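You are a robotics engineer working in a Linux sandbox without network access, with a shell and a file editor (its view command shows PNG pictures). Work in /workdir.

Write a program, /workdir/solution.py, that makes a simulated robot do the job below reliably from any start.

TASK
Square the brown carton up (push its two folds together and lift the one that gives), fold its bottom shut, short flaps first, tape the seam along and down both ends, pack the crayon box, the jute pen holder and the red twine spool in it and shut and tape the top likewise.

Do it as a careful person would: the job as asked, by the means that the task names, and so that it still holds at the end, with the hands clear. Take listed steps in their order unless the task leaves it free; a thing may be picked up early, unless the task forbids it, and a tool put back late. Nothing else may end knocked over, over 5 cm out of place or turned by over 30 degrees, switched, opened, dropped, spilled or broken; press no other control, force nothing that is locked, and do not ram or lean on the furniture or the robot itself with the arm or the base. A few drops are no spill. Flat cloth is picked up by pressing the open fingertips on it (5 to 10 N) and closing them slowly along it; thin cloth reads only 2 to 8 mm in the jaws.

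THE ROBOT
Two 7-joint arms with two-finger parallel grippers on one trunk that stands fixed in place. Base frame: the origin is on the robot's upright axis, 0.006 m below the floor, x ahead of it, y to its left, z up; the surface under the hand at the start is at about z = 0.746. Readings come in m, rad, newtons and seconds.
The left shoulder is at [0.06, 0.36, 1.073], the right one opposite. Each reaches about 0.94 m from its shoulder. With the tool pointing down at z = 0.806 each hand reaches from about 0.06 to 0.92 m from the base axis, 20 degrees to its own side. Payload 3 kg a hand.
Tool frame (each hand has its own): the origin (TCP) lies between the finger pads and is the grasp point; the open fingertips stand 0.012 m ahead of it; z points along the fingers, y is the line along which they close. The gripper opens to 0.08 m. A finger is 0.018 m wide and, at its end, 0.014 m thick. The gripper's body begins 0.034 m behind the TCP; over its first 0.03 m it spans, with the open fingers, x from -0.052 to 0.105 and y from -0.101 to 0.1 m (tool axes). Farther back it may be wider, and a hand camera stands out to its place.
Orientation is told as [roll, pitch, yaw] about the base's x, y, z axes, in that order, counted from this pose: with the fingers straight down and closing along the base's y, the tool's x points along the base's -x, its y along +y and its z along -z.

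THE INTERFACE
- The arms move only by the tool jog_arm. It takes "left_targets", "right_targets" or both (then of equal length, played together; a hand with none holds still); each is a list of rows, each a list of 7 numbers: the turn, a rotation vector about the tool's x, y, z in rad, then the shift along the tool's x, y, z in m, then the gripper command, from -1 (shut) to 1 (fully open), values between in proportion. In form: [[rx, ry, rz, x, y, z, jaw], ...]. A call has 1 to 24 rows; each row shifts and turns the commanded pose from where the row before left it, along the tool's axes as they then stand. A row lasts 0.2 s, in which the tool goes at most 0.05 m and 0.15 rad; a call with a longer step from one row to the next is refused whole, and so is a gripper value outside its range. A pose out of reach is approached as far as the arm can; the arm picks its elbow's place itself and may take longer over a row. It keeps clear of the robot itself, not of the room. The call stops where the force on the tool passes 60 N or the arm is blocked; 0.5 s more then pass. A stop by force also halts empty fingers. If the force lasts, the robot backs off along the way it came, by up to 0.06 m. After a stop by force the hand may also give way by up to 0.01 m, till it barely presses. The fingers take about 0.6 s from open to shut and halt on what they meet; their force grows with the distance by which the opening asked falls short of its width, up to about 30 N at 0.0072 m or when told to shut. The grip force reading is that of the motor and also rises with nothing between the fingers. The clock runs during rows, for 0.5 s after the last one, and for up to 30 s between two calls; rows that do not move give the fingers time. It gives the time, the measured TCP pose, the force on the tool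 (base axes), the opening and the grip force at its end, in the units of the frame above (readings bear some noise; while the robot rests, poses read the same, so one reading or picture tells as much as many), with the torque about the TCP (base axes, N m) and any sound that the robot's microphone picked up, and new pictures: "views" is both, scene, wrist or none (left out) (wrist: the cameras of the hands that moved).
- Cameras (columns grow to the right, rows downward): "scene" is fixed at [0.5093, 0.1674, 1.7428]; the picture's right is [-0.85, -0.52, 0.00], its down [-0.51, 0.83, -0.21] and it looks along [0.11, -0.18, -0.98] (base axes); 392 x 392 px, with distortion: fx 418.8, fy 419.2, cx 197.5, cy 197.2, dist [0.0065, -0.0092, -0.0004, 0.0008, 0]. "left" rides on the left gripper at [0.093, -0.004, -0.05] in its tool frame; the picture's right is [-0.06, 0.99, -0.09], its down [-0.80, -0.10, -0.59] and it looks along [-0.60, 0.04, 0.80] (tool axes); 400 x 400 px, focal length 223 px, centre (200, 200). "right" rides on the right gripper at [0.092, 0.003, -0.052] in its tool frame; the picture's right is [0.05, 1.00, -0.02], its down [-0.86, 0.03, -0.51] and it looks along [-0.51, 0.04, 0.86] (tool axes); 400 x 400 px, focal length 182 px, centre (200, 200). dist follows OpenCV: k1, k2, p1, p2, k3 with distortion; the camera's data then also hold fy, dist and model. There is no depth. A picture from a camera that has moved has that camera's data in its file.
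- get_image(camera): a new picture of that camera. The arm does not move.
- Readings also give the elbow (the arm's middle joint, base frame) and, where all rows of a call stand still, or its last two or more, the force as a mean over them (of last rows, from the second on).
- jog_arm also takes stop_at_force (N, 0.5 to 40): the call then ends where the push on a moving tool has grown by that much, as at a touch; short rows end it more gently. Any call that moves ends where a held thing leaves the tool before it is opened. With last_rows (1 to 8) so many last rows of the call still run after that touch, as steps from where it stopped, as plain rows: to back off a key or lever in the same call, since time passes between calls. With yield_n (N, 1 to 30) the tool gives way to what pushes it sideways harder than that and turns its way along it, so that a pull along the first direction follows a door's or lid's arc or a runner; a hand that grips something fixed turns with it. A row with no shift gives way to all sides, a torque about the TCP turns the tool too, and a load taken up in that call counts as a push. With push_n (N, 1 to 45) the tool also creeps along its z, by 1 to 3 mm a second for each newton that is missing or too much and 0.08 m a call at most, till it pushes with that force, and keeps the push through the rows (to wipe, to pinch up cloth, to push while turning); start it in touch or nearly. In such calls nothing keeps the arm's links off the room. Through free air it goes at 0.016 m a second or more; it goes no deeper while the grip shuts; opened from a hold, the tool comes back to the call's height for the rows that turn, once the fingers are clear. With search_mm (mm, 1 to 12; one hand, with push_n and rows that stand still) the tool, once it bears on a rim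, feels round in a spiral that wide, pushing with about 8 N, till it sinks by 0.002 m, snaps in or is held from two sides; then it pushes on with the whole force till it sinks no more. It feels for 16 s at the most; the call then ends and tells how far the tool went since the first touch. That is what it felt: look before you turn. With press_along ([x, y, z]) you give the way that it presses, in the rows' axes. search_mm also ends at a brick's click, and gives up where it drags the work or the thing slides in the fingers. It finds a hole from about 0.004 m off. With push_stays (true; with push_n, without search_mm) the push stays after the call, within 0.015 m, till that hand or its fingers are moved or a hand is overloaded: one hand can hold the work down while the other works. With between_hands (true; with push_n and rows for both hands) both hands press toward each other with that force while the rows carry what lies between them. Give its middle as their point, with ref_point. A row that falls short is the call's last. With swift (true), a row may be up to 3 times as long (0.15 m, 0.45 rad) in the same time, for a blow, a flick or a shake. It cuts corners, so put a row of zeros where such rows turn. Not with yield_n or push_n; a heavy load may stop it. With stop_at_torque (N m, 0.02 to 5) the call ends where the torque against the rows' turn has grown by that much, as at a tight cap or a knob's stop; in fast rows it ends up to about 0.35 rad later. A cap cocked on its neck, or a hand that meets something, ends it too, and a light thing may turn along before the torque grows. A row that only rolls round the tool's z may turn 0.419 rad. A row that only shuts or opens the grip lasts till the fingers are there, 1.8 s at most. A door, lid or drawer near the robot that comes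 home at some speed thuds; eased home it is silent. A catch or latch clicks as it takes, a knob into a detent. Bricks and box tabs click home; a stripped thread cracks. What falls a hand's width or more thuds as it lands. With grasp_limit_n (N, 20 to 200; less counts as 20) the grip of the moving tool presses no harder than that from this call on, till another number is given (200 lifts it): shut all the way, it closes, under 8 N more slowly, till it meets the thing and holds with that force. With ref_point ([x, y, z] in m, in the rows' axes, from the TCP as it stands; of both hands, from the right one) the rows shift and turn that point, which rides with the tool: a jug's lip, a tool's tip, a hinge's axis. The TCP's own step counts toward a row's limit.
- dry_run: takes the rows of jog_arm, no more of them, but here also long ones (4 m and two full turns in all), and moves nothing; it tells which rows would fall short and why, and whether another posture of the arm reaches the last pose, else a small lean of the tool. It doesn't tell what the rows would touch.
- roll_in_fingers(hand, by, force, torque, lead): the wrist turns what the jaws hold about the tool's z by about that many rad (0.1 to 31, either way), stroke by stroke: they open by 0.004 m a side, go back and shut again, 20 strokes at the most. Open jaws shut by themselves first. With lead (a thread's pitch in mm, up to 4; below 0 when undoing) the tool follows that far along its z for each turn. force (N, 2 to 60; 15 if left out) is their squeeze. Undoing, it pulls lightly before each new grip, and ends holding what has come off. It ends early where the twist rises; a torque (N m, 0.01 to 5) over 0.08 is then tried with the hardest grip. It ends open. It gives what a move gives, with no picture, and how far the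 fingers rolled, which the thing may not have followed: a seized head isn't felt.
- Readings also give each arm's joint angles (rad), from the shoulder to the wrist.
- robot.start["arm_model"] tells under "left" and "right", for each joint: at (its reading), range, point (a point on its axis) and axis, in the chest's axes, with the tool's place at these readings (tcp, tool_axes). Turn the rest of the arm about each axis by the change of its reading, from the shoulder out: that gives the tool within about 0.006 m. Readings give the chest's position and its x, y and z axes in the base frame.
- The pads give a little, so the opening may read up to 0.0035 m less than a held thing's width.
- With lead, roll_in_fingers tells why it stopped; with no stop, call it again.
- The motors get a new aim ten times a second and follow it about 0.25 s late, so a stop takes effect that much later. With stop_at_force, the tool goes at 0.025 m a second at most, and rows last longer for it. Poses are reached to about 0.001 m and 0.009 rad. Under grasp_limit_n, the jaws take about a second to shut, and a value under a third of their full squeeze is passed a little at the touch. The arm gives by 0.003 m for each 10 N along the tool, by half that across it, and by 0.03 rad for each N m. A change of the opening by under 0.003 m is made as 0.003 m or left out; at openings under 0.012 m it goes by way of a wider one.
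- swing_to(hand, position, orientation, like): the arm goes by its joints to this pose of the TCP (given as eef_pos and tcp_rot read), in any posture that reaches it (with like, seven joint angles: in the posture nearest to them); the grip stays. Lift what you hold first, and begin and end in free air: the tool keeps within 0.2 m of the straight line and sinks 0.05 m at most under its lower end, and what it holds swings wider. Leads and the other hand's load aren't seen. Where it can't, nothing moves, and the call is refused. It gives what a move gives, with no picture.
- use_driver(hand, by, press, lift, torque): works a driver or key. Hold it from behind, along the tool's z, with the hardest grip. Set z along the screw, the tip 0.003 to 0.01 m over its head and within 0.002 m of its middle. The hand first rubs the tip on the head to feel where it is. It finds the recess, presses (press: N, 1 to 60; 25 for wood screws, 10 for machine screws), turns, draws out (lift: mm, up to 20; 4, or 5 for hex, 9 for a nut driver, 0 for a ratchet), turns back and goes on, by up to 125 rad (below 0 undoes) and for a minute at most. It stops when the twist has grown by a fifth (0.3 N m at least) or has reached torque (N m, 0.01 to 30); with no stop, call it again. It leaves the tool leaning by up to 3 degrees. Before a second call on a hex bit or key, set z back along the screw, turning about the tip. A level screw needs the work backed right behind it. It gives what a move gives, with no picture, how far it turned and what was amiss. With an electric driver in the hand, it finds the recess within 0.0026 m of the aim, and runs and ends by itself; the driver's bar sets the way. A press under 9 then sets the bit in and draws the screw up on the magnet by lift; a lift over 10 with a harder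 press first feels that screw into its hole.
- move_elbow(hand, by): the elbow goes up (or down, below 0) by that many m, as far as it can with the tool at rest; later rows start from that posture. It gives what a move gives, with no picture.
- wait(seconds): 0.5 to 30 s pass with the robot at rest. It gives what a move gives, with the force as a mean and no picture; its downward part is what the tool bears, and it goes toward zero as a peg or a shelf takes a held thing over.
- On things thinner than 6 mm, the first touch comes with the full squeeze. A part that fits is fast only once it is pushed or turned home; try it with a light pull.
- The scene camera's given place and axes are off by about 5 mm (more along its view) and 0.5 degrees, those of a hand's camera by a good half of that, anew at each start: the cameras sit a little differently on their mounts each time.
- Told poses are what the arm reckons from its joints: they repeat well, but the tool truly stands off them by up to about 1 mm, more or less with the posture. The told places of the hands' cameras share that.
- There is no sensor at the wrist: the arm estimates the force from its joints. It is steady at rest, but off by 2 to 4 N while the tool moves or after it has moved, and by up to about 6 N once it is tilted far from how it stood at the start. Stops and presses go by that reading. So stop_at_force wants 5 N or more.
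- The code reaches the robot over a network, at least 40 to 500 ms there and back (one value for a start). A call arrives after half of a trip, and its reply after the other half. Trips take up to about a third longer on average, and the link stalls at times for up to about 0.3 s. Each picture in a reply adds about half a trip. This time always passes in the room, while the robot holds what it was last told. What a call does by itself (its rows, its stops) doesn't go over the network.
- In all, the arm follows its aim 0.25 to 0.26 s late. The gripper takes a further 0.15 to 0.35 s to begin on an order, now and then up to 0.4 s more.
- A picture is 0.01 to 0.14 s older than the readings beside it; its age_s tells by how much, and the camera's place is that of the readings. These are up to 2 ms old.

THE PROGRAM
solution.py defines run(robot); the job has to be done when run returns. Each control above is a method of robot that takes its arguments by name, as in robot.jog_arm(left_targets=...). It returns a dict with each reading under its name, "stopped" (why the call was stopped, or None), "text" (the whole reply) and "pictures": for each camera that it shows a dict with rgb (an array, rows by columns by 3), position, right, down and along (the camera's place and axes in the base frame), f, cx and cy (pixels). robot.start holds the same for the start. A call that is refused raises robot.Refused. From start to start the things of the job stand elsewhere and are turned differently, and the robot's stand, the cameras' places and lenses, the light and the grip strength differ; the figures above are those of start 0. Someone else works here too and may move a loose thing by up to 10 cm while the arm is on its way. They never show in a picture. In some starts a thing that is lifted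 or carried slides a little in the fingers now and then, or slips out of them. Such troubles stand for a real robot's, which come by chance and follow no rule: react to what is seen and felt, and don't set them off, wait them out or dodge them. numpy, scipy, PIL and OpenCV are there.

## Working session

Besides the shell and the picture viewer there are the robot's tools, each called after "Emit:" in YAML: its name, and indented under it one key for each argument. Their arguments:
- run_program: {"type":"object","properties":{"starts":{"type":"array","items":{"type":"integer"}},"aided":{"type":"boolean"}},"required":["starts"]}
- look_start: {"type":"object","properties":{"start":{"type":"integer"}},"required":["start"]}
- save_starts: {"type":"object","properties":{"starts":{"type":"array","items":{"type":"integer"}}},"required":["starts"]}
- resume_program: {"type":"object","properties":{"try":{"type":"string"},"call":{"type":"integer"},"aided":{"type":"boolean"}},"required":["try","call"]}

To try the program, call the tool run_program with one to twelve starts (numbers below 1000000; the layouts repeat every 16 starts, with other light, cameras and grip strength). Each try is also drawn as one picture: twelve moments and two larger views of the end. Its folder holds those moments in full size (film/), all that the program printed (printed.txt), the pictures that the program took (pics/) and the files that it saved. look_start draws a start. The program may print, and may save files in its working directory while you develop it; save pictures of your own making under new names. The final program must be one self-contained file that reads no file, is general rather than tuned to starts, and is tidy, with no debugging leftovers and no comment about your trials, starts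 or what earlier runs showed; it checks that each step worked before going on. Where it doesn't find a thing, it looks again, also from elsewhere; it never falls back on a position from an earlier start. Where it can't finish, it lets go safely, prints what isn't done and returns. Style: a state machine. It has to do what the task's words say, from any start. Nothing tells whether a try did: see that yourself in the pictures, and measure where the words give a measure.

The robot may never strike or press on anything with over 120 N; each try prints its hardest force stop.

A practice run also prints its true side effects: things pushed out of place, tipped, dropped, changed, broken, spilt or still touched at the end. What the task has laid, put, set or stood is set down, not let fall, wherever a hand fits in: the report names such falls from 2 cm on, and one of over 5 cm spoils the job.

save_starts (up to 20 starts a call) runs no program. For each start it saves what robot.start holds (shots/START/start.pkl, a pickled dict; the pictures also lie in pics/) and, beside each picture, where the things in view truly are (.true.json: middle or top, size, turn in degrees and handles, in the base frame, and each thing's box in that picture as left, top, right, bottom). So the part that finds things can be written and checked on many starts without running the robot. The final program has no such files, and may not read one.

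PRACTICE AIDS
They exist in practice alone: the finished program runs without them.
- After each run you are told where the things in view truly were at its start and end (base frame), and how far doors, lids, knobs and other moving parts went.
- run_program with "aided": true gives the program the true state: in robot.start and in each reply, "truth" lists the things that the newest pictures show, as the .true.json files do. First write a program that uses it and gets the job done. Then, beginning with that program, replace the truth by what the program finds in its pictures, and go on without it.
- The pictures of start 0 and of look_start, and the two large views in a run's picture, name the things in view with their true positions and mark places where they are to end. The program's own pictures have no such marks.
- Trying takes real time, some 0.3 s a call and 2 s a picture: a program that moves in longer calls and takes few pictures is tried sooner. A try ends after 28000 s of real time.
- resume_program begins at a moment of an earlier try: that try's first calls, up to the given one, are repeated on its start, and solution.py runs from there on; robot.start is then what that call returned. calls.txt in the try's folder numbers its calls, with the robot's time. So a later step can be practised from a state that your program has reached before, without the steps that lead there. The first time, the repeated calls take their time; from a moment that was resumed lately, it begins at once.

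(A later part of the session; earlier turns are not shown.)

```bash
cd /workdir && sed -n 420,836p src/g_job.py
```

```text
        self.hands.grip("right", 0.05)
        self.hands.one("right", self.hands.aim["right"].shifted(0.08 * Z))
        self.see_carton(place=work, stance=stance)

    # The flaps

    def on_flap(self, side, angle, radius, lean, off=0.0, face=1):
        """A fingertip on the flap at one side, `radius` from its crease; face is 1 outside and -1 inside."""
        carton = self.carton
        outward = side * carton.place.left
        along, normal = Z * cos(angle) - outward * sin(angle), face * (outward * cos(angle) + Z * sin(angle))
        if carton.stance == "across":
            crease = carton.place.at(0.004, side * HALF_LENGTH, carton.middle + SHORT_HINGE) - 0.008 * carton.place.ahead
            axes, fingers = leaning(outward, lean, toward(carton.place.yaw + side * 158)), (-side,)
        else:
            crease = carton.place.at(0, side * HALF_WIDTH, carton.middle + LONG_HINGE)
            axes, fingers = leaning(outward, lean, outward), (-1, 1)
        return touching(axes, 0.06, crease + along * radius + normal * (0.002 + off), normal, fingers)

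    def fold_short(self):
        """Bends the short flaps far in, so that they spring back to about level.

        They bind on the long flaps if the carton has sprung out of square. Pushing off their middles works against that,
        and where they bind even so, the fingertips drag the carton square."""
        hands, carton = self.hands, self.carton
        squaring = self.room.backed * (-1 if carton.upright else 1) * carton.place.ahead
        free = [(0, 0.055, 40), (15, 0.054, 40), (30, 0.052, 38), (45, 0.05, 35)]
        tight = [(57, 0.047, 33), (69, 0.044, 30), (80, 0.04, 25), (90, 0.036, 20), (105, 0.032, 20), (120, 0.03, 20)]
        deep = [(135, 0.03, 20), (150, 0.03, 12), (166, 0.03, 8), (180, 0.03, 0)]

        def through(stations, drag=0.0):
            return lambda side: [self.on_flap(side, *s).shifted(side * (drag - 0.005) * squaring) for s in stations]

        hands.both(through([(0, 0.13, 30, 0.04), (0, 0.055, 40, 0.015)]))
        hands.both(through(free), step=0.006)
        drag = 0
        for station in tight:
            for drag in (drag, 0.0055, 0.01):
                hands.both(through([station], drag), step=0.003)
                load = np.mean([np.linalg.norm(hands.force(hand)) for hand in HANDS])
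                if load < 14:
                    break
            if load > 18:
                raise Setback("the short flaps bind")
        hands.both(through(deep, drag), step=0.003)
        hands.both(through((tight + deep)[:1:-1] + [(90, 0.03, 25, 0.12)], drag), step=0.012)
        if not self.see_carton(flaps=(95, 95, *carton.flaps[LONG])).short_level:
            raise Setback("the short flaps do not stay level")
        return self.turn_along

    def square_again(self):
        """Each hand pinches a long flap and they shift the carton square, which frees short flaps that bind."""
        hands, carton = self.hands, self.carton

        def pinch(side, skew, gap, rise=0.0):
            point = vec(-side * HALF_WIDTH, side * (0.08 + HALF_WIDTH * sin(skew)), carton.top + 0.058 + rise)
            return carried(carton.place, Frame(point, leaning(side * Y, 10, side * Y), gap))

        hands.both(lambda side: [pinch(side, carton.skew, 0.05, rise) for rise in (0.09, 0.04)])
        hands.both(lambda side: [pinch(side, carton.skew, 0.05)], step=0.01)
        hands.both(lambda side: [pinch(side, carton.skew, 0)] * 3, grasp_limit_n=200)
        hands.both(lambda side: [pinch(side, -3 * np.sign(carton.skew), 0)], step=0.002)
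        hands.both(lambda side: [pinch(side, 0, 0.05)] * 3 + [pinch(side, 0, 0.05, 0.09)])
        return self.turn_along if self.see_carton(skew=0).short_level else self.fold_short

    def turn_along(self):
        self.swivel("along")
        return self.fold_long

    def turn_across(self):
        self.swivel("across")
        return self.fold_short

    def fold_long(self):
        first = int(min(0, *self.carton.flaps[LONG]))

        def arc(angles):
            return lambda side: [self.on_flap(side, angle, 0.055 - 0.015 * max(angle, 0) / 90, 35) for angle in angles]

        self.hands.both(lambda side: [self.on_flap(side, first, 0.14, 35, 0.04), self.on_flap(side, first, 0.055, 35, 0.02)])
        if self.hands.both(arc([*range(first, 45, 15), 50]), step=0.004, stop_at_force=22):
            self.hands.retrace()
            self.see_carton()
            return self.turn_across
        self.hands.both(arc((60, 75, 90, 102)), step=0.004)
        self.hands.both(lambda side: arc((75, 60, 45, 30))(side) + [self.on_flap(side, 0, 0.14, 35, 0.04)], step=0.012)
        if min(self.see_carton(flaps=(90, 90, 45, 45)).flaps[LONG]) < 30:
            raise Setback("a long flap sprang back")
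        return self.tape

    def spread(self):
        """Bends the long flaps out to let a hand into the carton; bent farther, they would not stay in later."""
        def arc(angles):
            return lambda side: [self.on_flap(side, -a, 0.055 - a / 9000, 15 + a / 10, face=-1) for a in angles]

        self.hands.both(lambda side: [self.on_flap(side, 0, radius, 15, off, -1)
                                      for radius, off in ((0.14, 0), (0.1, 0.012), (0.055, 0.012))])
        self.hands.both(arc(range(10, 101, 15)), step=0.005)
        self.hands.both(lambda side: arc(range(90, 14, -15))(side) + [self.on_flap(side, -15, 0.14, 15, face=-1)], step=0.012)
        if max(self.see_carton(flaps=(0, 0, -48, -48)).flaps[LONG]) > -35:
            raise Setback("a long flap sprang back")
        return self.pack

    def raise_long(self):
        first = int(min(self.carton.flaps[LONG]))

        def under(side, angle, off=0.0):
            return self.on_flap(side, angle, 0.06, np.interp(angle, (-70, -20), (52, 35)), off)

        def outside(side):
            return under(side, first, 0.01).shifted(0.03 * side * self.carton.place.left)

        self.hands.both(lambda side: [outside(side).shifted(0.1 * Z), outside(side)])
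        self.hands.both(lambda side: [under(side, first, 0.01)] + [under(side, a) for a in np.linspace(first, 20, 8)], step=0.006)
        self.hands.both(lambda side: [under(side, a) for a in (0, -15, -30)] + [under(side, -30).shifted(0.1 * Z)], step=0.015)
        if max(map(abs, self.see_carton(flaps=(0, 0, 0, 0)).flaps[LONG])) > 20:
            raise Setback("a long flap does not stay up")
        return self.turn_across

    # Taping

    def hold_seam(self, pose):
        """The left fingertips press both long flaps flat."""
        self.hands.one("left", pose.shifted(0.12 * Z + 0.12 * self.carton.place.left), pose.shifted(0.07 * Z))
        self.hands.one("left", pose, step=0.006)

    def leave_seam(self):
        pose, aside = self.hands.aim["left"], self.carton.place.at(-0.07, 0.24, self.carton.top + 0.12)
        self.hands.one("left", pose.shifted(0.07 * Z), Frame(aside, pose.axes))

    def roller(self, x, z, pitch, y=0.0):
        """The right hand with the gun's roller x along the seam and z over it, the handle leaning back by pitch."""
        place = self.carton.place
        axes = tool_axes(place.left, Z * cos(pitch) - place.ahead * sin(pitch))
        return Frame(place.at(x, y, self.carton.top + z) - axes @ ROLLER, axes, 0)

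    def roll(self, *stations, step=0.006):
        self.hands.one("right", *(self.roller(*station) for station in stations), step=step)
        if self.hands.pose("right").gap > self.held.width + 0.004:
            raise Setback("the tape gun has twisted in the fingers")

    def press_roller(self, end, z, pitch):
        """Edges the roller toward an end wall until the wrist's torque shows that it presses firmly, and gives its x."""
        lever = -ROLLER @ (cos(pitch), sin(pitch), 0)

        def push_at(x):
            self.roll((end * x, z, pitch))
            return -end * self.carton.place.left @ self.hands.state["right_wrist_torque"] / lever

        x, touches, idle = 0.13, 0, push_at(0.132)
        while x > 0.107:
            x -= 0.001 if touches else 0.002
            push = push_at(x) - idle
            touches += push > 2
            if push > 5.5 or touches > 7:
                return end * x
        raise Setback("the roller does not meet the carton")

    def land_roller(self, x, pitch):
        """Lowers the roller onto the seam until it presses firmly, and gives its height."""
        idle = self.hands.force("right")[2]
        for z in np.linspace(0.007, 0.001, 5):
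            self.roll((x, z, pitch), step=0.004)
            if self.hands.force("right")[2] - idle > 5.5:
                break
        return z

    def lay_leg(self, end, first, last, pitch):
        """Rolls tape along an end wall from one height to another, and gives the roller's x and the pitch.

        If no tape is heard to run, it is done again with the gun pointing more squarely at the wall, so that it can
        press harder before it pries the fingers open."""
        for pitch in pitch - end * np.array([0, 9, 18]):
            self.hands.heard = ""
            x = self.press_roller(end, first, pitch)
            self.roll((x, last, pitch))
            if self.hands.heard.count("rip") > 1 or not self.hands.reaches("right", self.roller(end * 0.132, first, pitch - end * 9)):
                break
        return x, pitch

    def lay_strip(self):
        """Lays tape up the far end, along the seam and down the near end, and cuts it by tipping the blade in.

        The roller passes clear of the two edges, as it would catch on them."""
        place = self.carton.place
        cramped = 0.65 + 2.7 * place.local(self.room.SHOULDERS["right"])[1]
        self.hands.roll_upper_arm("right", least=cramped)  # keeps the forearm off the left hand
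        self.hold_seam(Frame(place.at(-0.07, 0, self.carton.top + 0.002), tool_axes(-Z, -place.ahead), OPEN))
        self.roll((0.138, -LEG, -23), step=0.02)
        x, pitch = self.lay_leg(1, -LEG, -0.005, FAR_PITCH)
        self.roll((x + 0.004, 0, pitch), (x + 0.002, 0.018, -20), (x - 0.017, 0.018, -15), step=0.004)
        z = self.land_roller(x - 0.018, -15)
        self.roll((0.08, z, 0), (0.045, z, 1))
        self.leave_seam()
        self.hands.roll_upper_arm("right", most=1 - 2.8 * cramped)  # keeps the shoulder off the gun's handle
        self.roll((-0.095, z, 10), (-0.1, 0.0035 + z / 2, 55), step=0.008)
        self.hold_seam(self.on_flap(1, 90, FLAP, 30, -0.008).shifted(0.04 * place.ahead))
        self.roll((-0.108, 0.0035 + z / 2, 55), (-0.112, 0.015, 55), (-0.13, 0.015, 60), step=0.003)
        x, _ = self.lay_leg(-1, -0.008, -LEG, NEAR_PITCH)
        self.hands.heard = ""
        self.roll((x, -LEG, 56), (x, -LEG, 46), (x, -LEG, 36))
        if "snap" not in self.hands.heard:
            self.roll((x + 0.003, -LEG, 28))
        self.carton = replace(self.carton, flaps=(90, 90, 90, 90), shut=True)
        self.roll((-0.15, -LEG, 36))

    def straighten_gun(self):
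        """The left fingertips push the gun's plate back to where it was before it sagged in the right fingers."""
        hands, left, was, hanging = self.hands, self.carton.place.left, self.hands.aim["right"], self.roller(0, 0.08, 0)
        push = touching(leaning(left, 45, left), 0.02, hanging.at(-0.11, 0, 0.028), left)
        hands.move({"left": [push.shifted(0.14 * left)], "right": [hanging]})
        hands.one("left", push.shifted(0.05 * left), push, push, step=0.008)
        hands.move({"left": [push.shifted(0.14 * left)], "right": [hanging, was]})

    def tape(self):
        hands, gun, place = self.hands, self.room.gun, self.carton.place
        if not place.near(self.room.work, 0.03, 10):
            return self.bring_back
        way_in = [Frame(place.at(-0.05, -0.3, 0.33), tool_axes(-Z, -place.ahead), 0), self.roller(0.02, 0.08, 0, -0.27)]
        hands.one("left", hands.aim["left"].shifted(0.12 * place.left))
        grip = self.take(gun, gun.working_grips)
        handle = hands.view("right").red_share()
        hands.one("right", hands.aim["right"].shifted(0.05 * Z), step=0.01)
        hands.one("right", hands.aim["right"].shifted(0.25 * Z), *way_in, self.roller(0.14, 0.08, -5))
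        if hands.view("right").red_share() > 1.2 * handle:  # the handle has come nearer to the camera
            self.straighten_gun()
        way_back = len(hands.trail)
        try:
            self.lay_strip()
        except Setback as setback:
            if self.lost_hold():
                raise
            print(setback)
            away = 0.03 * unit(hands.aim["right"].world(ROLLER) - place.at(z=self.carton.top - 0.1))
            with suppress(Setback):
                hands.one("right", hands.aim["right"].shifted(away), step=0.01)
        self.leave_seam()
        hands.one("right", hands.aim["right"].shifted(0.11 * Z))
        del hands.trail[way_back:]
        home = self.gun_home if self.carton.upright else gun.place
        hands.one("right", *way_in[::-1], carried(home, grip).shifted(0.28 * Z, 0))
        self.put(carried(home, grip), home)
        return self.check_tape

    def check_tape(self):
        place, top = self.carton.place, self.carton.top
        views = self.rest(place, top + 0.13, (160, -35)) + self.rest(place, top + 0.22)
        if self.see_carton(views, flaps=(90, 90, 90, 90), shut=True).tape_contrast(views).min() < 0.07:
            self.carton.shut = False
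            raise Setback("the strip is not whole")
        self.taped.add(self.carton.side)
        self.setbacks.clear()
        return self.retrieve if self.lost else self.tidy_up if self.carton.upright else self.tip_on_end

    def gun_at_home(self):
        return self.lost is not self.room.gun and self.room.gun.place.near(self.gun_home, 0.025, 12)

    def tidy_up(self):
        if not self.gun_at_home():
            self.park(self.room.gun, self.gun_home)

    # Packing

    def pack(self):
        """The crayon box is laid across the middle and the other two stand on it, clear of the short flaps' swing."""
        hands, room, place = self.hands, self.room, self.carton.place
        if not room.goods:
            return self.raise_long
        thing = room.goods[0]
        hand, side = thing.hand, HANDS[thing.hand]
        self.make_way(hand)
        grip = self.take(thing, thing.working_grips)
        y, z = 0.004 * side, BOARD
        if thing is not room.box:
            y = np.clip(place.local(room.box.place.point)[1], -0.008, 0.008)
            y += HANDS[room.spool.hand] * (0.031 if thing is room.spool else -0.031)
            z += room.box.sizes[2]
        goal = Place(place.at(0, y, z), place.yaw + side * 90 - bearing(grip.axes[:, 0]))
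        pose = carried(goal, grip).shifted(0, 0)
        if thing is room.box:
            edge, tilt = goal.point - side * thing.sizes[0] * place.left, turn(place.ahead, side * 15)
            pose = Frame(edge + tilt @ (pose.point - edge), tilt @ pose.axes, 0)
        over_flaps = self.carton.top + FLAP + 0.015
        hands.one(hand, hands.aim[hand].shifted(over_flaps * Z), pose.shifted((over_flaps - z) * Z), step=0.03)
        slant = side * (place.yaw - bearing(place.point - room.SHOULDERS[hand]))
        hands.roll_upper_arm(hand, least=(27 - slant) / 25, most=1.15)  # keeps the forearm off the near short flap
        self.put(pose, goal, z - 0.0015)
        if not self.see_thing(thing, 0.04):
            self.lost = thing
            return self.recover
        room.loose.remove(thing)
        self.see_carton()
        return self.pack

    # Setbacks

    def lost_hold(self):
        slipped = "left the tool" in (self.hands.state["stopped"] or "")
        return self.held and (slipped or self.hands.pose(self.held.hand).gap < self.held.width / 2)

    def let_go(self):
        """Takes the hands back out of the work, which also sets down what they hold where it was taken."""
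        if self.lost_hold():
            self.lost = self.lost or self.held
            self.lost.place = Place((*self.hands.pose(self.held.hand).point[:2], self.room.table.point[2]))
            self.hands.trail.clear()
        self.hands.retrace()
        self.held = None
        for hand in HANDS:
            pose, clear = self.hands.aim[hand], self.hands.robot.start[hand + "_eef_pos"][2] - 0.05
            with suppress(Setback):
                self.hands.one(hand, pose.shifted(max(clear - pose.point[2], 0) * Z))
        self.hands.trail.clear()

    def set_right(self, thing, form):
        """Takes a tumbled thing to a free place and lets it down on its foot."""
        def through(at, way, **pace):
            return self.hands.one(form.hand, *(self.room.within_reach(form.hand, carried(at, pose)) for pose in way), **pace)

        up, down = form.ways(self.take(form))
        place = self.parking(thing, down[0], down[-1])
        through(form.place, up, step=0.02, spin=0.1)
        through(place, down[:1], step=0.02, spin=0.1)
        if through(place, down[:-1], step=0.01, stop_at_force=20):
            raise Setback(f"the {thing.name} does not lie down")
        self.put(carried(place, down[-1]), place)

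    def draw_near(self, form):
        """Drags a gun that lies out of reach a little way toward its home: by its handle, or else under the fingertips."""
        hands, hand = self.hands, form.hand
        grip = self.take(form, form.far_grips) if self.choose_grip(form, form.far_grips()) else self.approach(form, form.presses)
        homeward, pose = bearing(self.gun_home.point - form.place.point), carried(form.place, grip)
        pull = max((0.09 * toward(homeward + off) for off in (0, -25, 25, -50, 50)), key=lambda shift: min(
            0.02, *self.clearance(form.hull() + shift, form), 0.02 + self.from_carton(hand, pose.shifted(shift))))
        nearer = Place(form.place.point + pull, form.place.yaw)
        if self.held:
            return self.put(carried(nearer, grip), nearer)
        hands.one(hand, pose.shifted(0.012 * Z), step=0.01)
        if not hands.one(hand, hands.aim[hand].shifted(-0.022 * Z), step=0.001, stop_at_force=6):
            raise Setback(f"the fingertips did not meet the {form.name}")
        pose = hands.pose(hand).shifted(-0.004 * Z, grip.gap)
        hands.one(hand, pose, pose.shifted(pull), pose.shifted(pull + 0.02 * Z), step=0.006)
        hands.one(hand, pose.shifted(pull + 0.2 * Z))
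        form.place = nearer

    def retrieve(self):
        """Finds a thing that has slipped out or been moved, and sets it where it can be taken and is out of the way."""
        room, thing = self.room, self.lost
        form = self.hunt(thing)
        if form is None:
            if thing is room.gun or not (self.carton and self.carton.catches(thing.place.point)):
                raise Setback(f"the {thing.name} is not to be seen")
            room.loose.remove(thing)
        else:
            if thing is not room.gun and room.stretch(thing.hand, thing.place.at(z=0.3)) > 0.78:
                thing.hand = form.hand = room.nearer_hand(thing.place.point)
            for other in filter(room.in_the_way, room.others(thing)):
                self.park(other)
            self.make_way(thing.hand)
            if not self.choose_grip(form, form.grips()):
                self.draw_near(form)
                return self.retrieve
            if form is not thing:
                self.set_right(thing, form)
                return self.retrieve
            if room.in_the_way(thing) or not self.choose_grip(thing, thing.working_grips()):
                self.park(thing)
        self.lost = None
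        return self.recover

    def recover(self):
        """Looks how things stand and gives the state that goes on from there."""
        if self.room.work is None:
            return self.survey
        carton = self.carton and self.see_carton()
        unchecked = carton and carton.shut and carton.side not in self.taped
        if self.lost and not (unchecked and self.setbacks["retrieve"] > 1):
            return self.retrieve
        if unchecked:
            return self.check_tape
        if carton is None:
            return self.make_room
        if carton.stance == "across":
            return self.turn_along if carton.short_level else self.square_again
        if carton.stance != "along":
            return self.stand_up if carton.stance == "lying" else self.set_upright
        if carton.shut:
            return self.tidy_up if carton.upright else self.tip_on_end
        if carton.upright and self.room.goods:
            return self.spread if max(carton.flaps[LONG]) > -35 else self.pack
        if min(carton.flaps[LONG]) < -20:
            return self.raise_long
        return self.fold_long if carton.short_level or min(carton.flaps[LONG]) > 25 else self.turn_across

    def run(self, state=None):
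        state = state or self.survey
        for _ in range(100):
            state = state and self.step(state)
        done = {"squaring the carton": self.carton and self.carton.stance != "lying",
                "shutting and taping the bottom": "bottom" in self.taped,
                **{f"packing the {thing.name}": False for thing in self.room.goods},
                "shutting and taping the top": "top" in self.taped,
                "putting the tape gun back": self.gun_home is None or self.gun_at_home()}
        print("Done." if all(done.values()) else "Not done: " + ", ".join(step for step in done if not done[step]))

    def step(self, state):
        try:
            return state()
        except Setback as setback:
            print(f"{state.__name__}: {setback}")
            self.setbacks[state.__name__] += 0.5 if self.lost_hold() else 1
            self.let_go()
            return self.recover if self.setbacks[state.__name__] < 4 else None


def run(robot):
    Job(robot).run()
```

```bash
cd /workdir && cat src/e_hands.py src/c_shapes.py src/dev.py
```

```text
class Setback(Exception):
    """A step did not go as it should."""


class Shortfall(Setback):
    """A hand did not get to its pose, though it met nothing."""


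class Hands:
    """Moves the two hands through poses in the base frame and takes their pictures."""

    POSTURE = [0, 0, 0, 2.2, 0, 1.2, -0.5]

    def __init__(self, robot):
        self.robot, self.state = robot, robot.start
        self.aim = {hand: self.pose(hand) for hand in HANDS}
        self.mount_error = dict.fromkeys(HANDS, np.zeros(3))
        self.heard, self.trail = "", []

    def pose(self, hand, state=None):
        state = state or self.state
        axes = Rotation.from_euler("xyz", state[hand + "_tcp_rot"]).as_matrix() @ DOWN
        return Frame(state[hand + "_eef_pos"], axes, state[hand + "_finger_gap"])

    def force(self, hand):
        return np.array(self.state[hand + "_wrist_force"])

    @staticmethod
    def row(start, end):
        spin = Rotation.from_matrix(start.axes.T @ end.axes).as_rotvec()
        jaw = 1 if end.gap is None else np.clip(2 * end.gap / OPEN - 1, -1, 1)
        return [*map(float, spin), *map(float, start.local(end.point)), float(jaw)]

    def steps(self, ways, step, spin):
        """Divides the hands' ways into equally many short steps."""
        poses = {hand: [self.aim[hand]] for hand in ways}
        for i in range(max(map(len, ways.values()))):
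            legs = {hand: (poses[hand][-1], way[min(i, len(way) - 1)]) for hand, way in ways.items()}
            rows = {hand: np.array(self.row(*leg)) for hand, leg in legs.items()}
            count = 1 + int(max(max(np.linalg.norm(r[:3]) / spin, np.linalg.norm(r[3:6]) / step) for r in rows.values()))
            for hand, (start, end) in legs.items():
                poses[hand] += [Frame(start.world(rows[hand][3:6] * k),
                                      start.axes @ Rotation.from_rotvec(rows[hand][:3] * k).as_matrix(),
                                      start.gap if end.gap is None else end.gap)
                                for k in np.arange(1, count + 1) / count]
        return poses

    def move(self, ways, step=0.04, spin=0.14, **options):
        """Runs the hands along their ways. With stop_at_force it tells whether they touched; other stops are setbacks."""
        for hand, way in ways.items():
            self.unwind(hand, way[0])
        poses = self.steps(ways, step, spin)
        for first in range(0, max(map(len, poses.values())) - 1, 24):
            part = {hand: poses[hand][first:first + 25] for hand in ways}
            rows = {hand + "_targets": [self.row(a, b) for a, b in zip(way, way[1:])] for hand, way in part.items()}
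            self.state = self.robot.jog_arm(**rows, **options)
            lines = self.state["text"].splitlines()
            self.heard += " ".join(line for line in lines if line.startswith("heard"))
            stopped = self.state["stopped"] or next((line for line in lines if "leant on" in line), None)
            self.aim.update({hand: way[-1] for hand, way in part.items()})
            astray = [hand for hand in ways if stopped or self.fell_short(hand)]
            for hand in HANDS if self.state["stopped"] else astray:
                self.aim[hand] = self.pose(hand).shifted(0, self.aim[hand].gap)
            for hand in astray:
                reached = np.argmin([np.linalg.norm(pose.point - self.aim[hand].point) for pose in part[hand]])
                part[hand] = part[hand][:reached + 1]
            self.trail.append(part)
            if stopped and "as much as was asked" in stopped:
                return True
            if astray:
                raise Setback(stopped) if stopped else Shortfall(f"the {astray[0]} hand fell short")
        return False

    def unwind(self, hand, goal):
        """Before a long roll, turns the wrist to the middle of its range, so that it goes the right way round."""
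        now = self.aim[hand]
        first, last = (wrap(bearing(pose.axes[:, 0]) - HANDS[hand] * 130) for pose in (now, goal))
        if max(now.axes[2, 2], goal.axes[2, 2]) < -0.6 and first * last < -1 and abs(first - last) > 160:
            self.one(hand, Frame(now.point, turn(Z, -first) @ now.axes))

    def retrace(self):
        """Goes back along the way that the hands came since the trail was last cleared."""
        trail, self.trail = self.trail, []
        for part in trail[::-1]:
            with suppress(Setback):
                self.move({hand: way[::-1] for hand, way in part.items()})
        self.trail = []

    def fell_short(self, hand):
        miss = np.array(self.row(self.pose(hand), self.aim[hand]))
        give = 0.007 + 0.0007 * np.linalg.norm(self.force(hand))
        return np.linalg.norm(miss[3:6]) > give or np.linalg.norm(miss[:3]) > 0.1

    def one(self, hand, *way, **options):
        return self.move({hand: way}, **options)

    def both(self, way_of, **options):
        """Moves both hands along way_of(side), side being 1 for the left hand and -1 for the right."""
        return self.move({hand: way_of(side) for hand, side in HANDS.items()}, **options)

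    def grip(self, hand, gap, **options):
        """Opens or shuts the fingers and gives the opening that they reach."""
        self.one(hand, *[self.aim[hand].shifted(0, gap)] * 3, **options)
        return self.pose(hand).gap

    def reaches(self, hand, *way):
        rows = [self.row(a, b) for a, b in zip((self.aim[hand], *way), way)]
        return "fall short" not in self.robot.dry_run(**{hand + "_targets": rows})["text"]

    def relax(self, hand, pose, posture=POSTURE):
        """Brings a hand that is in free air to a pose, with the arm as near as it gets to a posture."""
        angles = Rotation.from_matrix(pose.axes @ DOWN).as_euler("xyz")
        try:
            self.state = self.robot.swing_to(hand=hand, position=pose.point.tolist(), orientation=angles.tolist(),
                                             like=list(map(float, posture)))
        except self.robot.Refused:
            return
        self.aim[hand] = pose.shifted(0, self.aim[hand].gap)
        if self.fell_short(hand):
            self.aim[hand] = self.pose(hand).shifted(0, self.aim[hand].gap)

    def raise_elbow(self, hand):
        """Brings in an elbow that has swung out to the side."""
        with suppress(self.robot.Refused):
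            self.state = self.robot.move_elbow(hand=hand, by=0.1)
            self.aim[hand] = self.pose(hand).shifted(0, self.aim[hand].gap)

    def roll_upper_arm(self, hand, least=-np.pi, most=np.pi):
        """Rolls the upper arm to within these angles (rad, outward), in short swings so that the hand hardly moves."""
        for _ in range(4):
            joints = np.array(self.state[hand + "_joint angles"])
            lack = np.clip(joints[2], least, most) - joints[2]
            if abs(lack) > 0.1:
                self.relax(hand, self.aim[hand], joints + np.clip(lack, -0.35, 0.35) * vec(-0.8, 0, 1, 0, -0.5, 0, 0))

    def picture(self, camera):
        return self.robot.get_image(camera=camera)["pictures"][camera]

    def view(self, hand):
        return View(self.picture(hand), self.pose(hand), self.mount_error[hand])


def leaning(outward, lean, camera):
    """Fingers down, the wrist leaning toward `outward` by so many degrees."""
    return turn(np.cross(Z, outward), lean) @ tool_axes(-Z, camera)


def touching(axes, gap, point, normal, fingers=(-1, 1)):
    """The pose in which the given fingertips stand over a point and just touch the plane through it."""
    tips = np.array([(x, side * y, TIP) for side in fingers for x in (-0.009, 0.009)
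                     for y in (gap / 2, gap / 2 + 0.014)]) @ axes.T
    middle = tips.mean(0)
    return Frame(point - middle + normal * ((middle - tips) @ normal).max(), axes, gap)


TABLE_HALF, SILL = 0.615, 0.035
TABLE = edges([(0.6, -TABLE_HALF, 0), (0, -TABLE_HALF, 0), (0, TABLE_HALF, 0), (0.6, TABLE_HALF, 0)], 0.03)

LEAFLET_HALF, LEAFLET_LEAN, LEAFLET_DEPTH, LEAFLET_TOP = 0.21, 0.152, 0.193, 0.265
LEAFLET = np.vstack([
    edges([(0, -LEAFLET_HALF, 0.002), (0, LEAFLET_HALF, 0.002)], 0.02),
    edges([(0, LEAFLET_HALF, 0.002), (LEAFLET_LEAN, LEAFLET_HALF, LEAFLET_TOP),
           (LEAFLET_LEAN, -LEAFLET_HALF, LEAFLET_TOP), (0, -LEAFLET_HALF, 0.002)], 0.03),
    tinted(edges([(0.035, -0.19, 0.06), (0.035, 0.19, 0.06)], 0.03), busy=1)])

# The flat carton about its middle: the folds lie at either end of y, the slots between the flaps nearer the left one.
FLAT_HALF, FLAT_DEPTH, FOLD_GRIP = 0.185, 0.13, -0.04
FLAT = np.vstack([
    edges([(-0.128, 0.186, 0.004), (-FLAT_DEPTH, 0.036, 0.009), (-FLAT_DEPTH, -0.184, 0.01),
           (FLAT_DEPTH, -0.184, 0.01), (FLAT_DEPTH, 0.036, 0.009), (0.128, 0.186, 0.004)], 0.02, closed=True),
    *(edges([(side * 0.06, 0.036, 0.009), (side * 0.12, 0.036, 0.009)], 0.012) for side in (-1, 1))])

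# The tape gun about a point of its handle: x toward the roller, the roll on the side of y, its plate below.
GUN_GRIP, GUN_HUB, GUN_ROLLER = 0.008, vec(0.077, 0.026, 0.054), vec(0.184, -0.036, 0.054)
GUN_PLATE = edges([(0.185, -0.032, 0), (0.177, -0.044, 0), (0.008, -0.016, 0), (0.005, 0.038, 0), (0.104, 0.039, 0)], 0.015, True)
GUN_HANDLE = np.vstack([
    edges([(0.02, 0.011, 0.036), (-0.109, 0.011, 0.036), (-0.109, -0.011, 0.036), (0.02, -0.011, 0.036)], 0.015),
    tinted(edges([(-0.1, 0, 0.036), (0.015, 0, 0.036)], 0.012), red=1),
    tinted(edges([(-0.01, 0.04, 0.03), (-0.13, 0.04, 0.03), (-0.13, -0.04, 0.03), (0.02, -0.04, 0.03)], 0.04), red=-1)])
GUN = np.vstack([circle(GUN_HUB, 0.037, 18), circle(GUN_HUB, 0.053, 12), circle(GUN_ROLLER, 0.01, 4),
                 tinted(circle(GUN_HUB, 0.025, 8), red=1), GUN_HANDLE])
GUN_FROM_BELOW = np.vstack([
    GUN_PLATE, tinted(oblong(0.02, 0.12, -0.012, 0.022, 0, 0.02), red=-1, busy=-1),
    *(circle((*GUN_HUB[:2], 0.004), radius, 24)[2:11] for radius in (0.037, 0.053)),
    tinted(circle((*GUN_HUB[:2], 0.004), 0.027, 36)[6:13], red=1),
    posed(GUN_HANDLE[GUN_HANDLE[:, 0] < 0], Frame(-0.01 * Z, np.eye(3)))])


def edgewise_shape(up):
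    """The tape gun as seen from that bearing about its roll."""
    rims = np.vstack([circle((*GUN_HUB[:2], z), 0.053, 32) for z in (0.005, GUN_HUB[2])])
    x, y, z = GUN_ROLLER
    return np.vstack([
        GUN_PLATE[::2], rims[(rims[:, :3] - GUN_HUB) @ toward(up) > 0],
        edges([(x - 0.01, y, 0), (x + 0.01, y, 0), (x + 0.01, y, z), (x - 0.01, y, z)], 0.008),
        edges([(0.018, 0, 0.012), (-0.109, 0, 0.012), (-0.109, 0, 0.045), (0.018, 0, 0.045)], 0.012, closed=True),
        tinted(edges([(0.015, 0, 0.018), (-0.1, 0, 0.018), (-0.1, 0, 0.039), (0.015, 0, 0.039)], 0.014), red=1),
        tinted(edges([(-0.03, 0, -0.01), (-0.135, 0, -0.01), (-0.135, 0, 0.068), (-0.03, 0, 0.068)], 0.02), red=-1)])


def spool_shape(radius=0.0245, height=0.043):
    top = vec(0, 0, height)
    return np.vstack([
        circle(top * 0.9, radius, 16), circle(top * 0.1, radius, 8), circle(top, 0.008, 12),
        tinted(circle(top, 0.017, 6), red=1), tinted(circle(top * 0.15, 0.016, 8), red=1),
        tinted(circle(top, 0.003, 6), red=-1), tinted(circle(top, 0.045, 8), red=-1)])


def holder_shape(radius=0.028, height=0.071):
    top = vec(0, 0, height)
    return np.vstack([
        circle(top, radius - 0.001, 12), circle(top, radius - 0.004, 16), circle(top * 0.03, radius, 8),
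        tinted(circle(top, 0.014, 8), red=1), tinted(circle(top, 0.003, 6), red=1),
        tinted(circle(top * 0.05, 0.02, 6), red=-1), tinted(circle(top, radius + 0.007, 8), red=-1)])


def lying_shape(radius, height, red):
    """A spool (red) or a holder (not so) as seen from the side of its x."""
    def outline(margin, spacing):
        y, z = radius + margin, height + margin
        return edges([(0, -y, -margin), (0, y, -margin), (0, y, z), (0, -y, z)], spacing, closed=True)

    rims = np.vstack([circle((0, 0, z), radius, 16) for z in (0, height)])
    return np.vstack([rims[rims[:, 0] > 0.001], *(edges([(0, y, 0), (0, y, height)], 0.006) for y in (-radius, radius)),
                      tinted(outline(-0.012, 0.01), red=1.5 * red - 0.5, busy=1 - red), tinted(outline(0.014, 0.025), -1, -1),
                      tinted(circle((0, 0, height - 0.003), 0.012, 4), red=1)])


def box_shape(half_length=0.05, half_width=0.025, height=0.024):
    def outline(margin, z, spacing):
        return oblong(-half_length - margin, half_length + margin, -half_width - margin, half_width + margin, z, spacing)

    return np.vstack([outline(0, height, 0.008), outline(0, 0, 0.025),
                      tinted(outline(-0.015, height, 0.012), red=-0.5, busy=1),
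                      tinted(outline(0.025, height / 2, 0.03), busy=-1)])


PADS = np.vstack([edges([(0.0082, side * 0.042, 0.0105), (0.0082, side * 0.0495, 0.0105), (0.0082, side * 0.0495, -0.004),
                         (-0.0105, side * 0.0495, -0.004), (-0.0105, side * 0.043, -0.004)], 0.0015) for side in (-1, 1)])


def mount_error(shots):
    """How far a hand's camera sits off its told place (tool axes), from (view, tool) pairs of the open fingertips."""
    view, tool = shots[0]
    sight = tool_axes(tool.local(view.origin), Y)
    best = np.zeros(3)
    for step, count, blur in ((0.001, 9, 1), (0.0002, 5, 0)):
        line = np.arange(-count, count + 1) * step
        shifts = best + np.stack(np.meshgrid(line, line, 2 * line), -1).reshape(-1, 3) @ sight.T
        best = shifts[sum(match([view], PADS, tool, blur, shifts @ tool.axes.T) for view, tool in shots).argmax()]
    return -best




# ---------------- DEV ONLY ----------------
import pickle, base64, zlib, traceback, sys, io
np.set_printoptions(precision=3, suppress=True, linewidth=170)
_log=open('log.txt','w')
def L(*a): _log.write(' '.join(map(str,a))+'\n'); _log.flush()
def print(*a): L('!!',*a)
I=lambda v:','.join(str(int(round(x))) for x in v)
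class Spy:
    def __init__(s,r,n): s.r=r; s.n=n; s.start=r.start; s.Refused=r.Refused; s.T={}; s.fresh=set(); s.note(r.start); s.pics=[]; s.job=None; s.state='x'
    def note(s,r):
        t=r.get('truth') or []
        if isinstance(t,dict): t=t['things']
        if t: s.T.update({x['name'].replace('brown carton ',''):x for x in t})
    def __getattr__(s,k):
        f=getattr(s.r,k)
        def g(**a):
            s.n+=1; r=f(**a); s.note(r)
            if 'left_elbow' in r: open('joints.txt','a').write(f"{s.n} {r['left_joint angles']} {r['left_elbow']} {r['right_joint angles']} {r['right_elbow']}\n")
            if k=='dry_run' and 'fall short' in r['text']: L('   dry',r['text'][:170])
            if k=='get_image':
                c=a['camera']; h=s.job.hands; t=None if c=='scene' else (h.pose(c).point,h.pose(c).axes,h.pose(c).gap,h.mount_error[c])
                pickle.dump((s.state,c,r['pictures'][c],t,dict(s.T)),open(f'p{s.n:03d}.pkl','wb'))
            return r
        return g
    def truth(s,new=False):
        o=sorted([''.join(w[0] for w in n.split()[:2]).upper()+f"={t['now']:.0f}" for n,t in s.T.items() if 'now' in t and abs(t['now'])>0.5 and n not in('back wall','right wall')],key=lambda x:x[1]+x[0])
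        old,s.old=s.__dict__.get('old',[]),list(o)
        if new: o=[x for x in o if x not in old and abs(int(x[3:]))>2]
        for n in('brown carton','back wall','red tape gun','crayon box','red twine spool','jute pen holder','carton leaflet'):
            t=s.T.get(n)
            if t:
                x=f"{n.split()[-1]}:{I(1000*np.array(t['centre']))}/{t.get('yaw') or 0:.0f}"+(f"/t{t['tilt']:.0f}" if t.get('tilt') else '')
                v=np.r_[1000*np.array(t['centre']),t.get('yaw') or 0,t.get('tilt') or 0]
                if abs(v-s.__dict__.get('o'+n,0)).max()>(3.5 if new else 1): o.append(x); s.__dict__['o'+n]=v
        return ' '.join(o)
P=lambda p:f'{I(p.point*1000)}/{p.yaw:.1f}'
class _Un(pickle.Unpickler):
    def persistent_load(s,k): return globals()[k]
class _Pk(pickle.Pickler):
    def persistent_id(s,o): return o.__name__ if isinstance(o,type) and globals().get(o.__name__) is o and o.__module__==Job.__module__ else None
def run(robot):
    spy=Spy(robot,RESUME[0] if RESUME else 0)
    mv=Hands.move
    def move(h,ways,*a,**k):
        n=len(h.heard); r=None
        try: r=mv(h,ways,*a,**k); return r
        finally:
            f=sys._getframe(1)
            while f.f_code.co_name in('one','both','grip','through','roll','move'): f=f.f_back
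            o=f'  {spy.n} {f.f_code.co_name}:{f.f_lineno}'
            for c in ways:
                p=h.pose(c); t=ways[c][-1]; o+=f" | {c[0]} {I(p.point*1000)} "+(f"e={I((p.point-t.point)*1000)} r={np.degrees(np.linalg.norm(h.row(p,t)[:3])):.0f} " if np.abs(np.array(h.row(p,t)[:6])*(.1,.1,.1,1,1,1)).max()>0.0025 else '')+f"F={I(h.force(c))} g={p.gap*1000:.0f}"+(f" T={np.array(h.state[c+'_wrist_torque'])@p.axes[:,2]:.2f}" if 0.018<p.gap<0.026 else '')
            L(o,h.heard[n:].replace('heard: ',''),(h.state['stopped'] or '').replace('stopped in ','').replace('the force on the tool ','')[:60],spy.truth(True),*[l for l in h.state['text'].splitlines() if not l.startswith(('t:','left','right','chest','heard','hardest','stop','truth','pic'))][:2])
    Hands.move=move
    def spyon(o,name,fmt):
        f=o[name] if isinstance(o,dict) else getattr(o,name)
        def g(*a,**k): r=f(*a,**k); L('  >',spy.n,name,fmt(r,*a)); return r
        o.__setitem__(name,g) if isinstance(o,dict) else setattr(o,name,g)
    def cf(r,*a):
        c=r[1]; o=f'{r[0]:.2f} {c.stance} {P(c.place)} {c.flaps} skew {c.skew} moved {I(1000*a[0].place.local(c.place.point)[:2])}'
        if 'back wall' in spy.T and 'brown carton' in spy.T: o+=' err '+I(1000*(c.place.point-(np.array(spy.T['brown carton']['centre'])+spy.T['brown carton' if c.stance=='lying' else 'back wall']['centre'])/2)[:2])
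        return o
    spyon(Carton,'fitted',cf)
    spyon(View,'red_share',lambda r,*a:f'{r:.3f}')
    spyon(Carton,'tape_contrast',lambda r,*a:I(r*100))
    spyon(Thing,'find',lambda r,*a:f'{a[0].name} {r[0]:.2f} {P(r[1])}')
    spyon(globals(),'polish',lambda r,*a:f'{P(r[0])} {np.round(r[1]*1000,1)}')
    spyon(Job,'hunt',lambda r,j,*a:r and f'{type(r).__name__} {P(r.place)}')
    spyon(Job,'see_flat',lambda r,j,*a:P(j.room.flat))
    spyon(Room,'choose_work_place',lambda r,m:f'work {P(m.work)} flat {P(m.flat)} table {P(m.table)} leaflet {P(m.leaflet)}')
    job=Job(spy); first=None
    if RESUME:
        name,d,hd=_Un(io.BytesIO(zlib.decompress(base64.b64decode(RESUME[1])))).load(); d['lost']=d.get('lost') or d.pop('dropped',None); job.__dict__.update(d); job.hands.__dict__.update(hd); first=getattr(job,name)
    spy.job=job; st=Job.step
    def step(j,state):
        name=spy.state=state.__name__; L(f"== {spy.n} {name} t={j.hands.state['t']:.0f}",spy.truth())
        f=open(f's{spy.n:03d}_{name}.pkl','wb'); _Pk(f).dump((name,{k:v for k,v in j.__dict__.items() if k!='hands'},{k:v for k,v in j.hands.__dict__.items() if k not in('robot','state')})); f.close()
        if name in STOP and spy.n>(RESUME[0] if RESUME else 0): return None
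        return st(j,state)
    Job.step=step
    try: job.run(first)
    except Exception: L('EXC',traceback.format_exc()[-900:])
    L('== end',spy.n,spy.truth())
```

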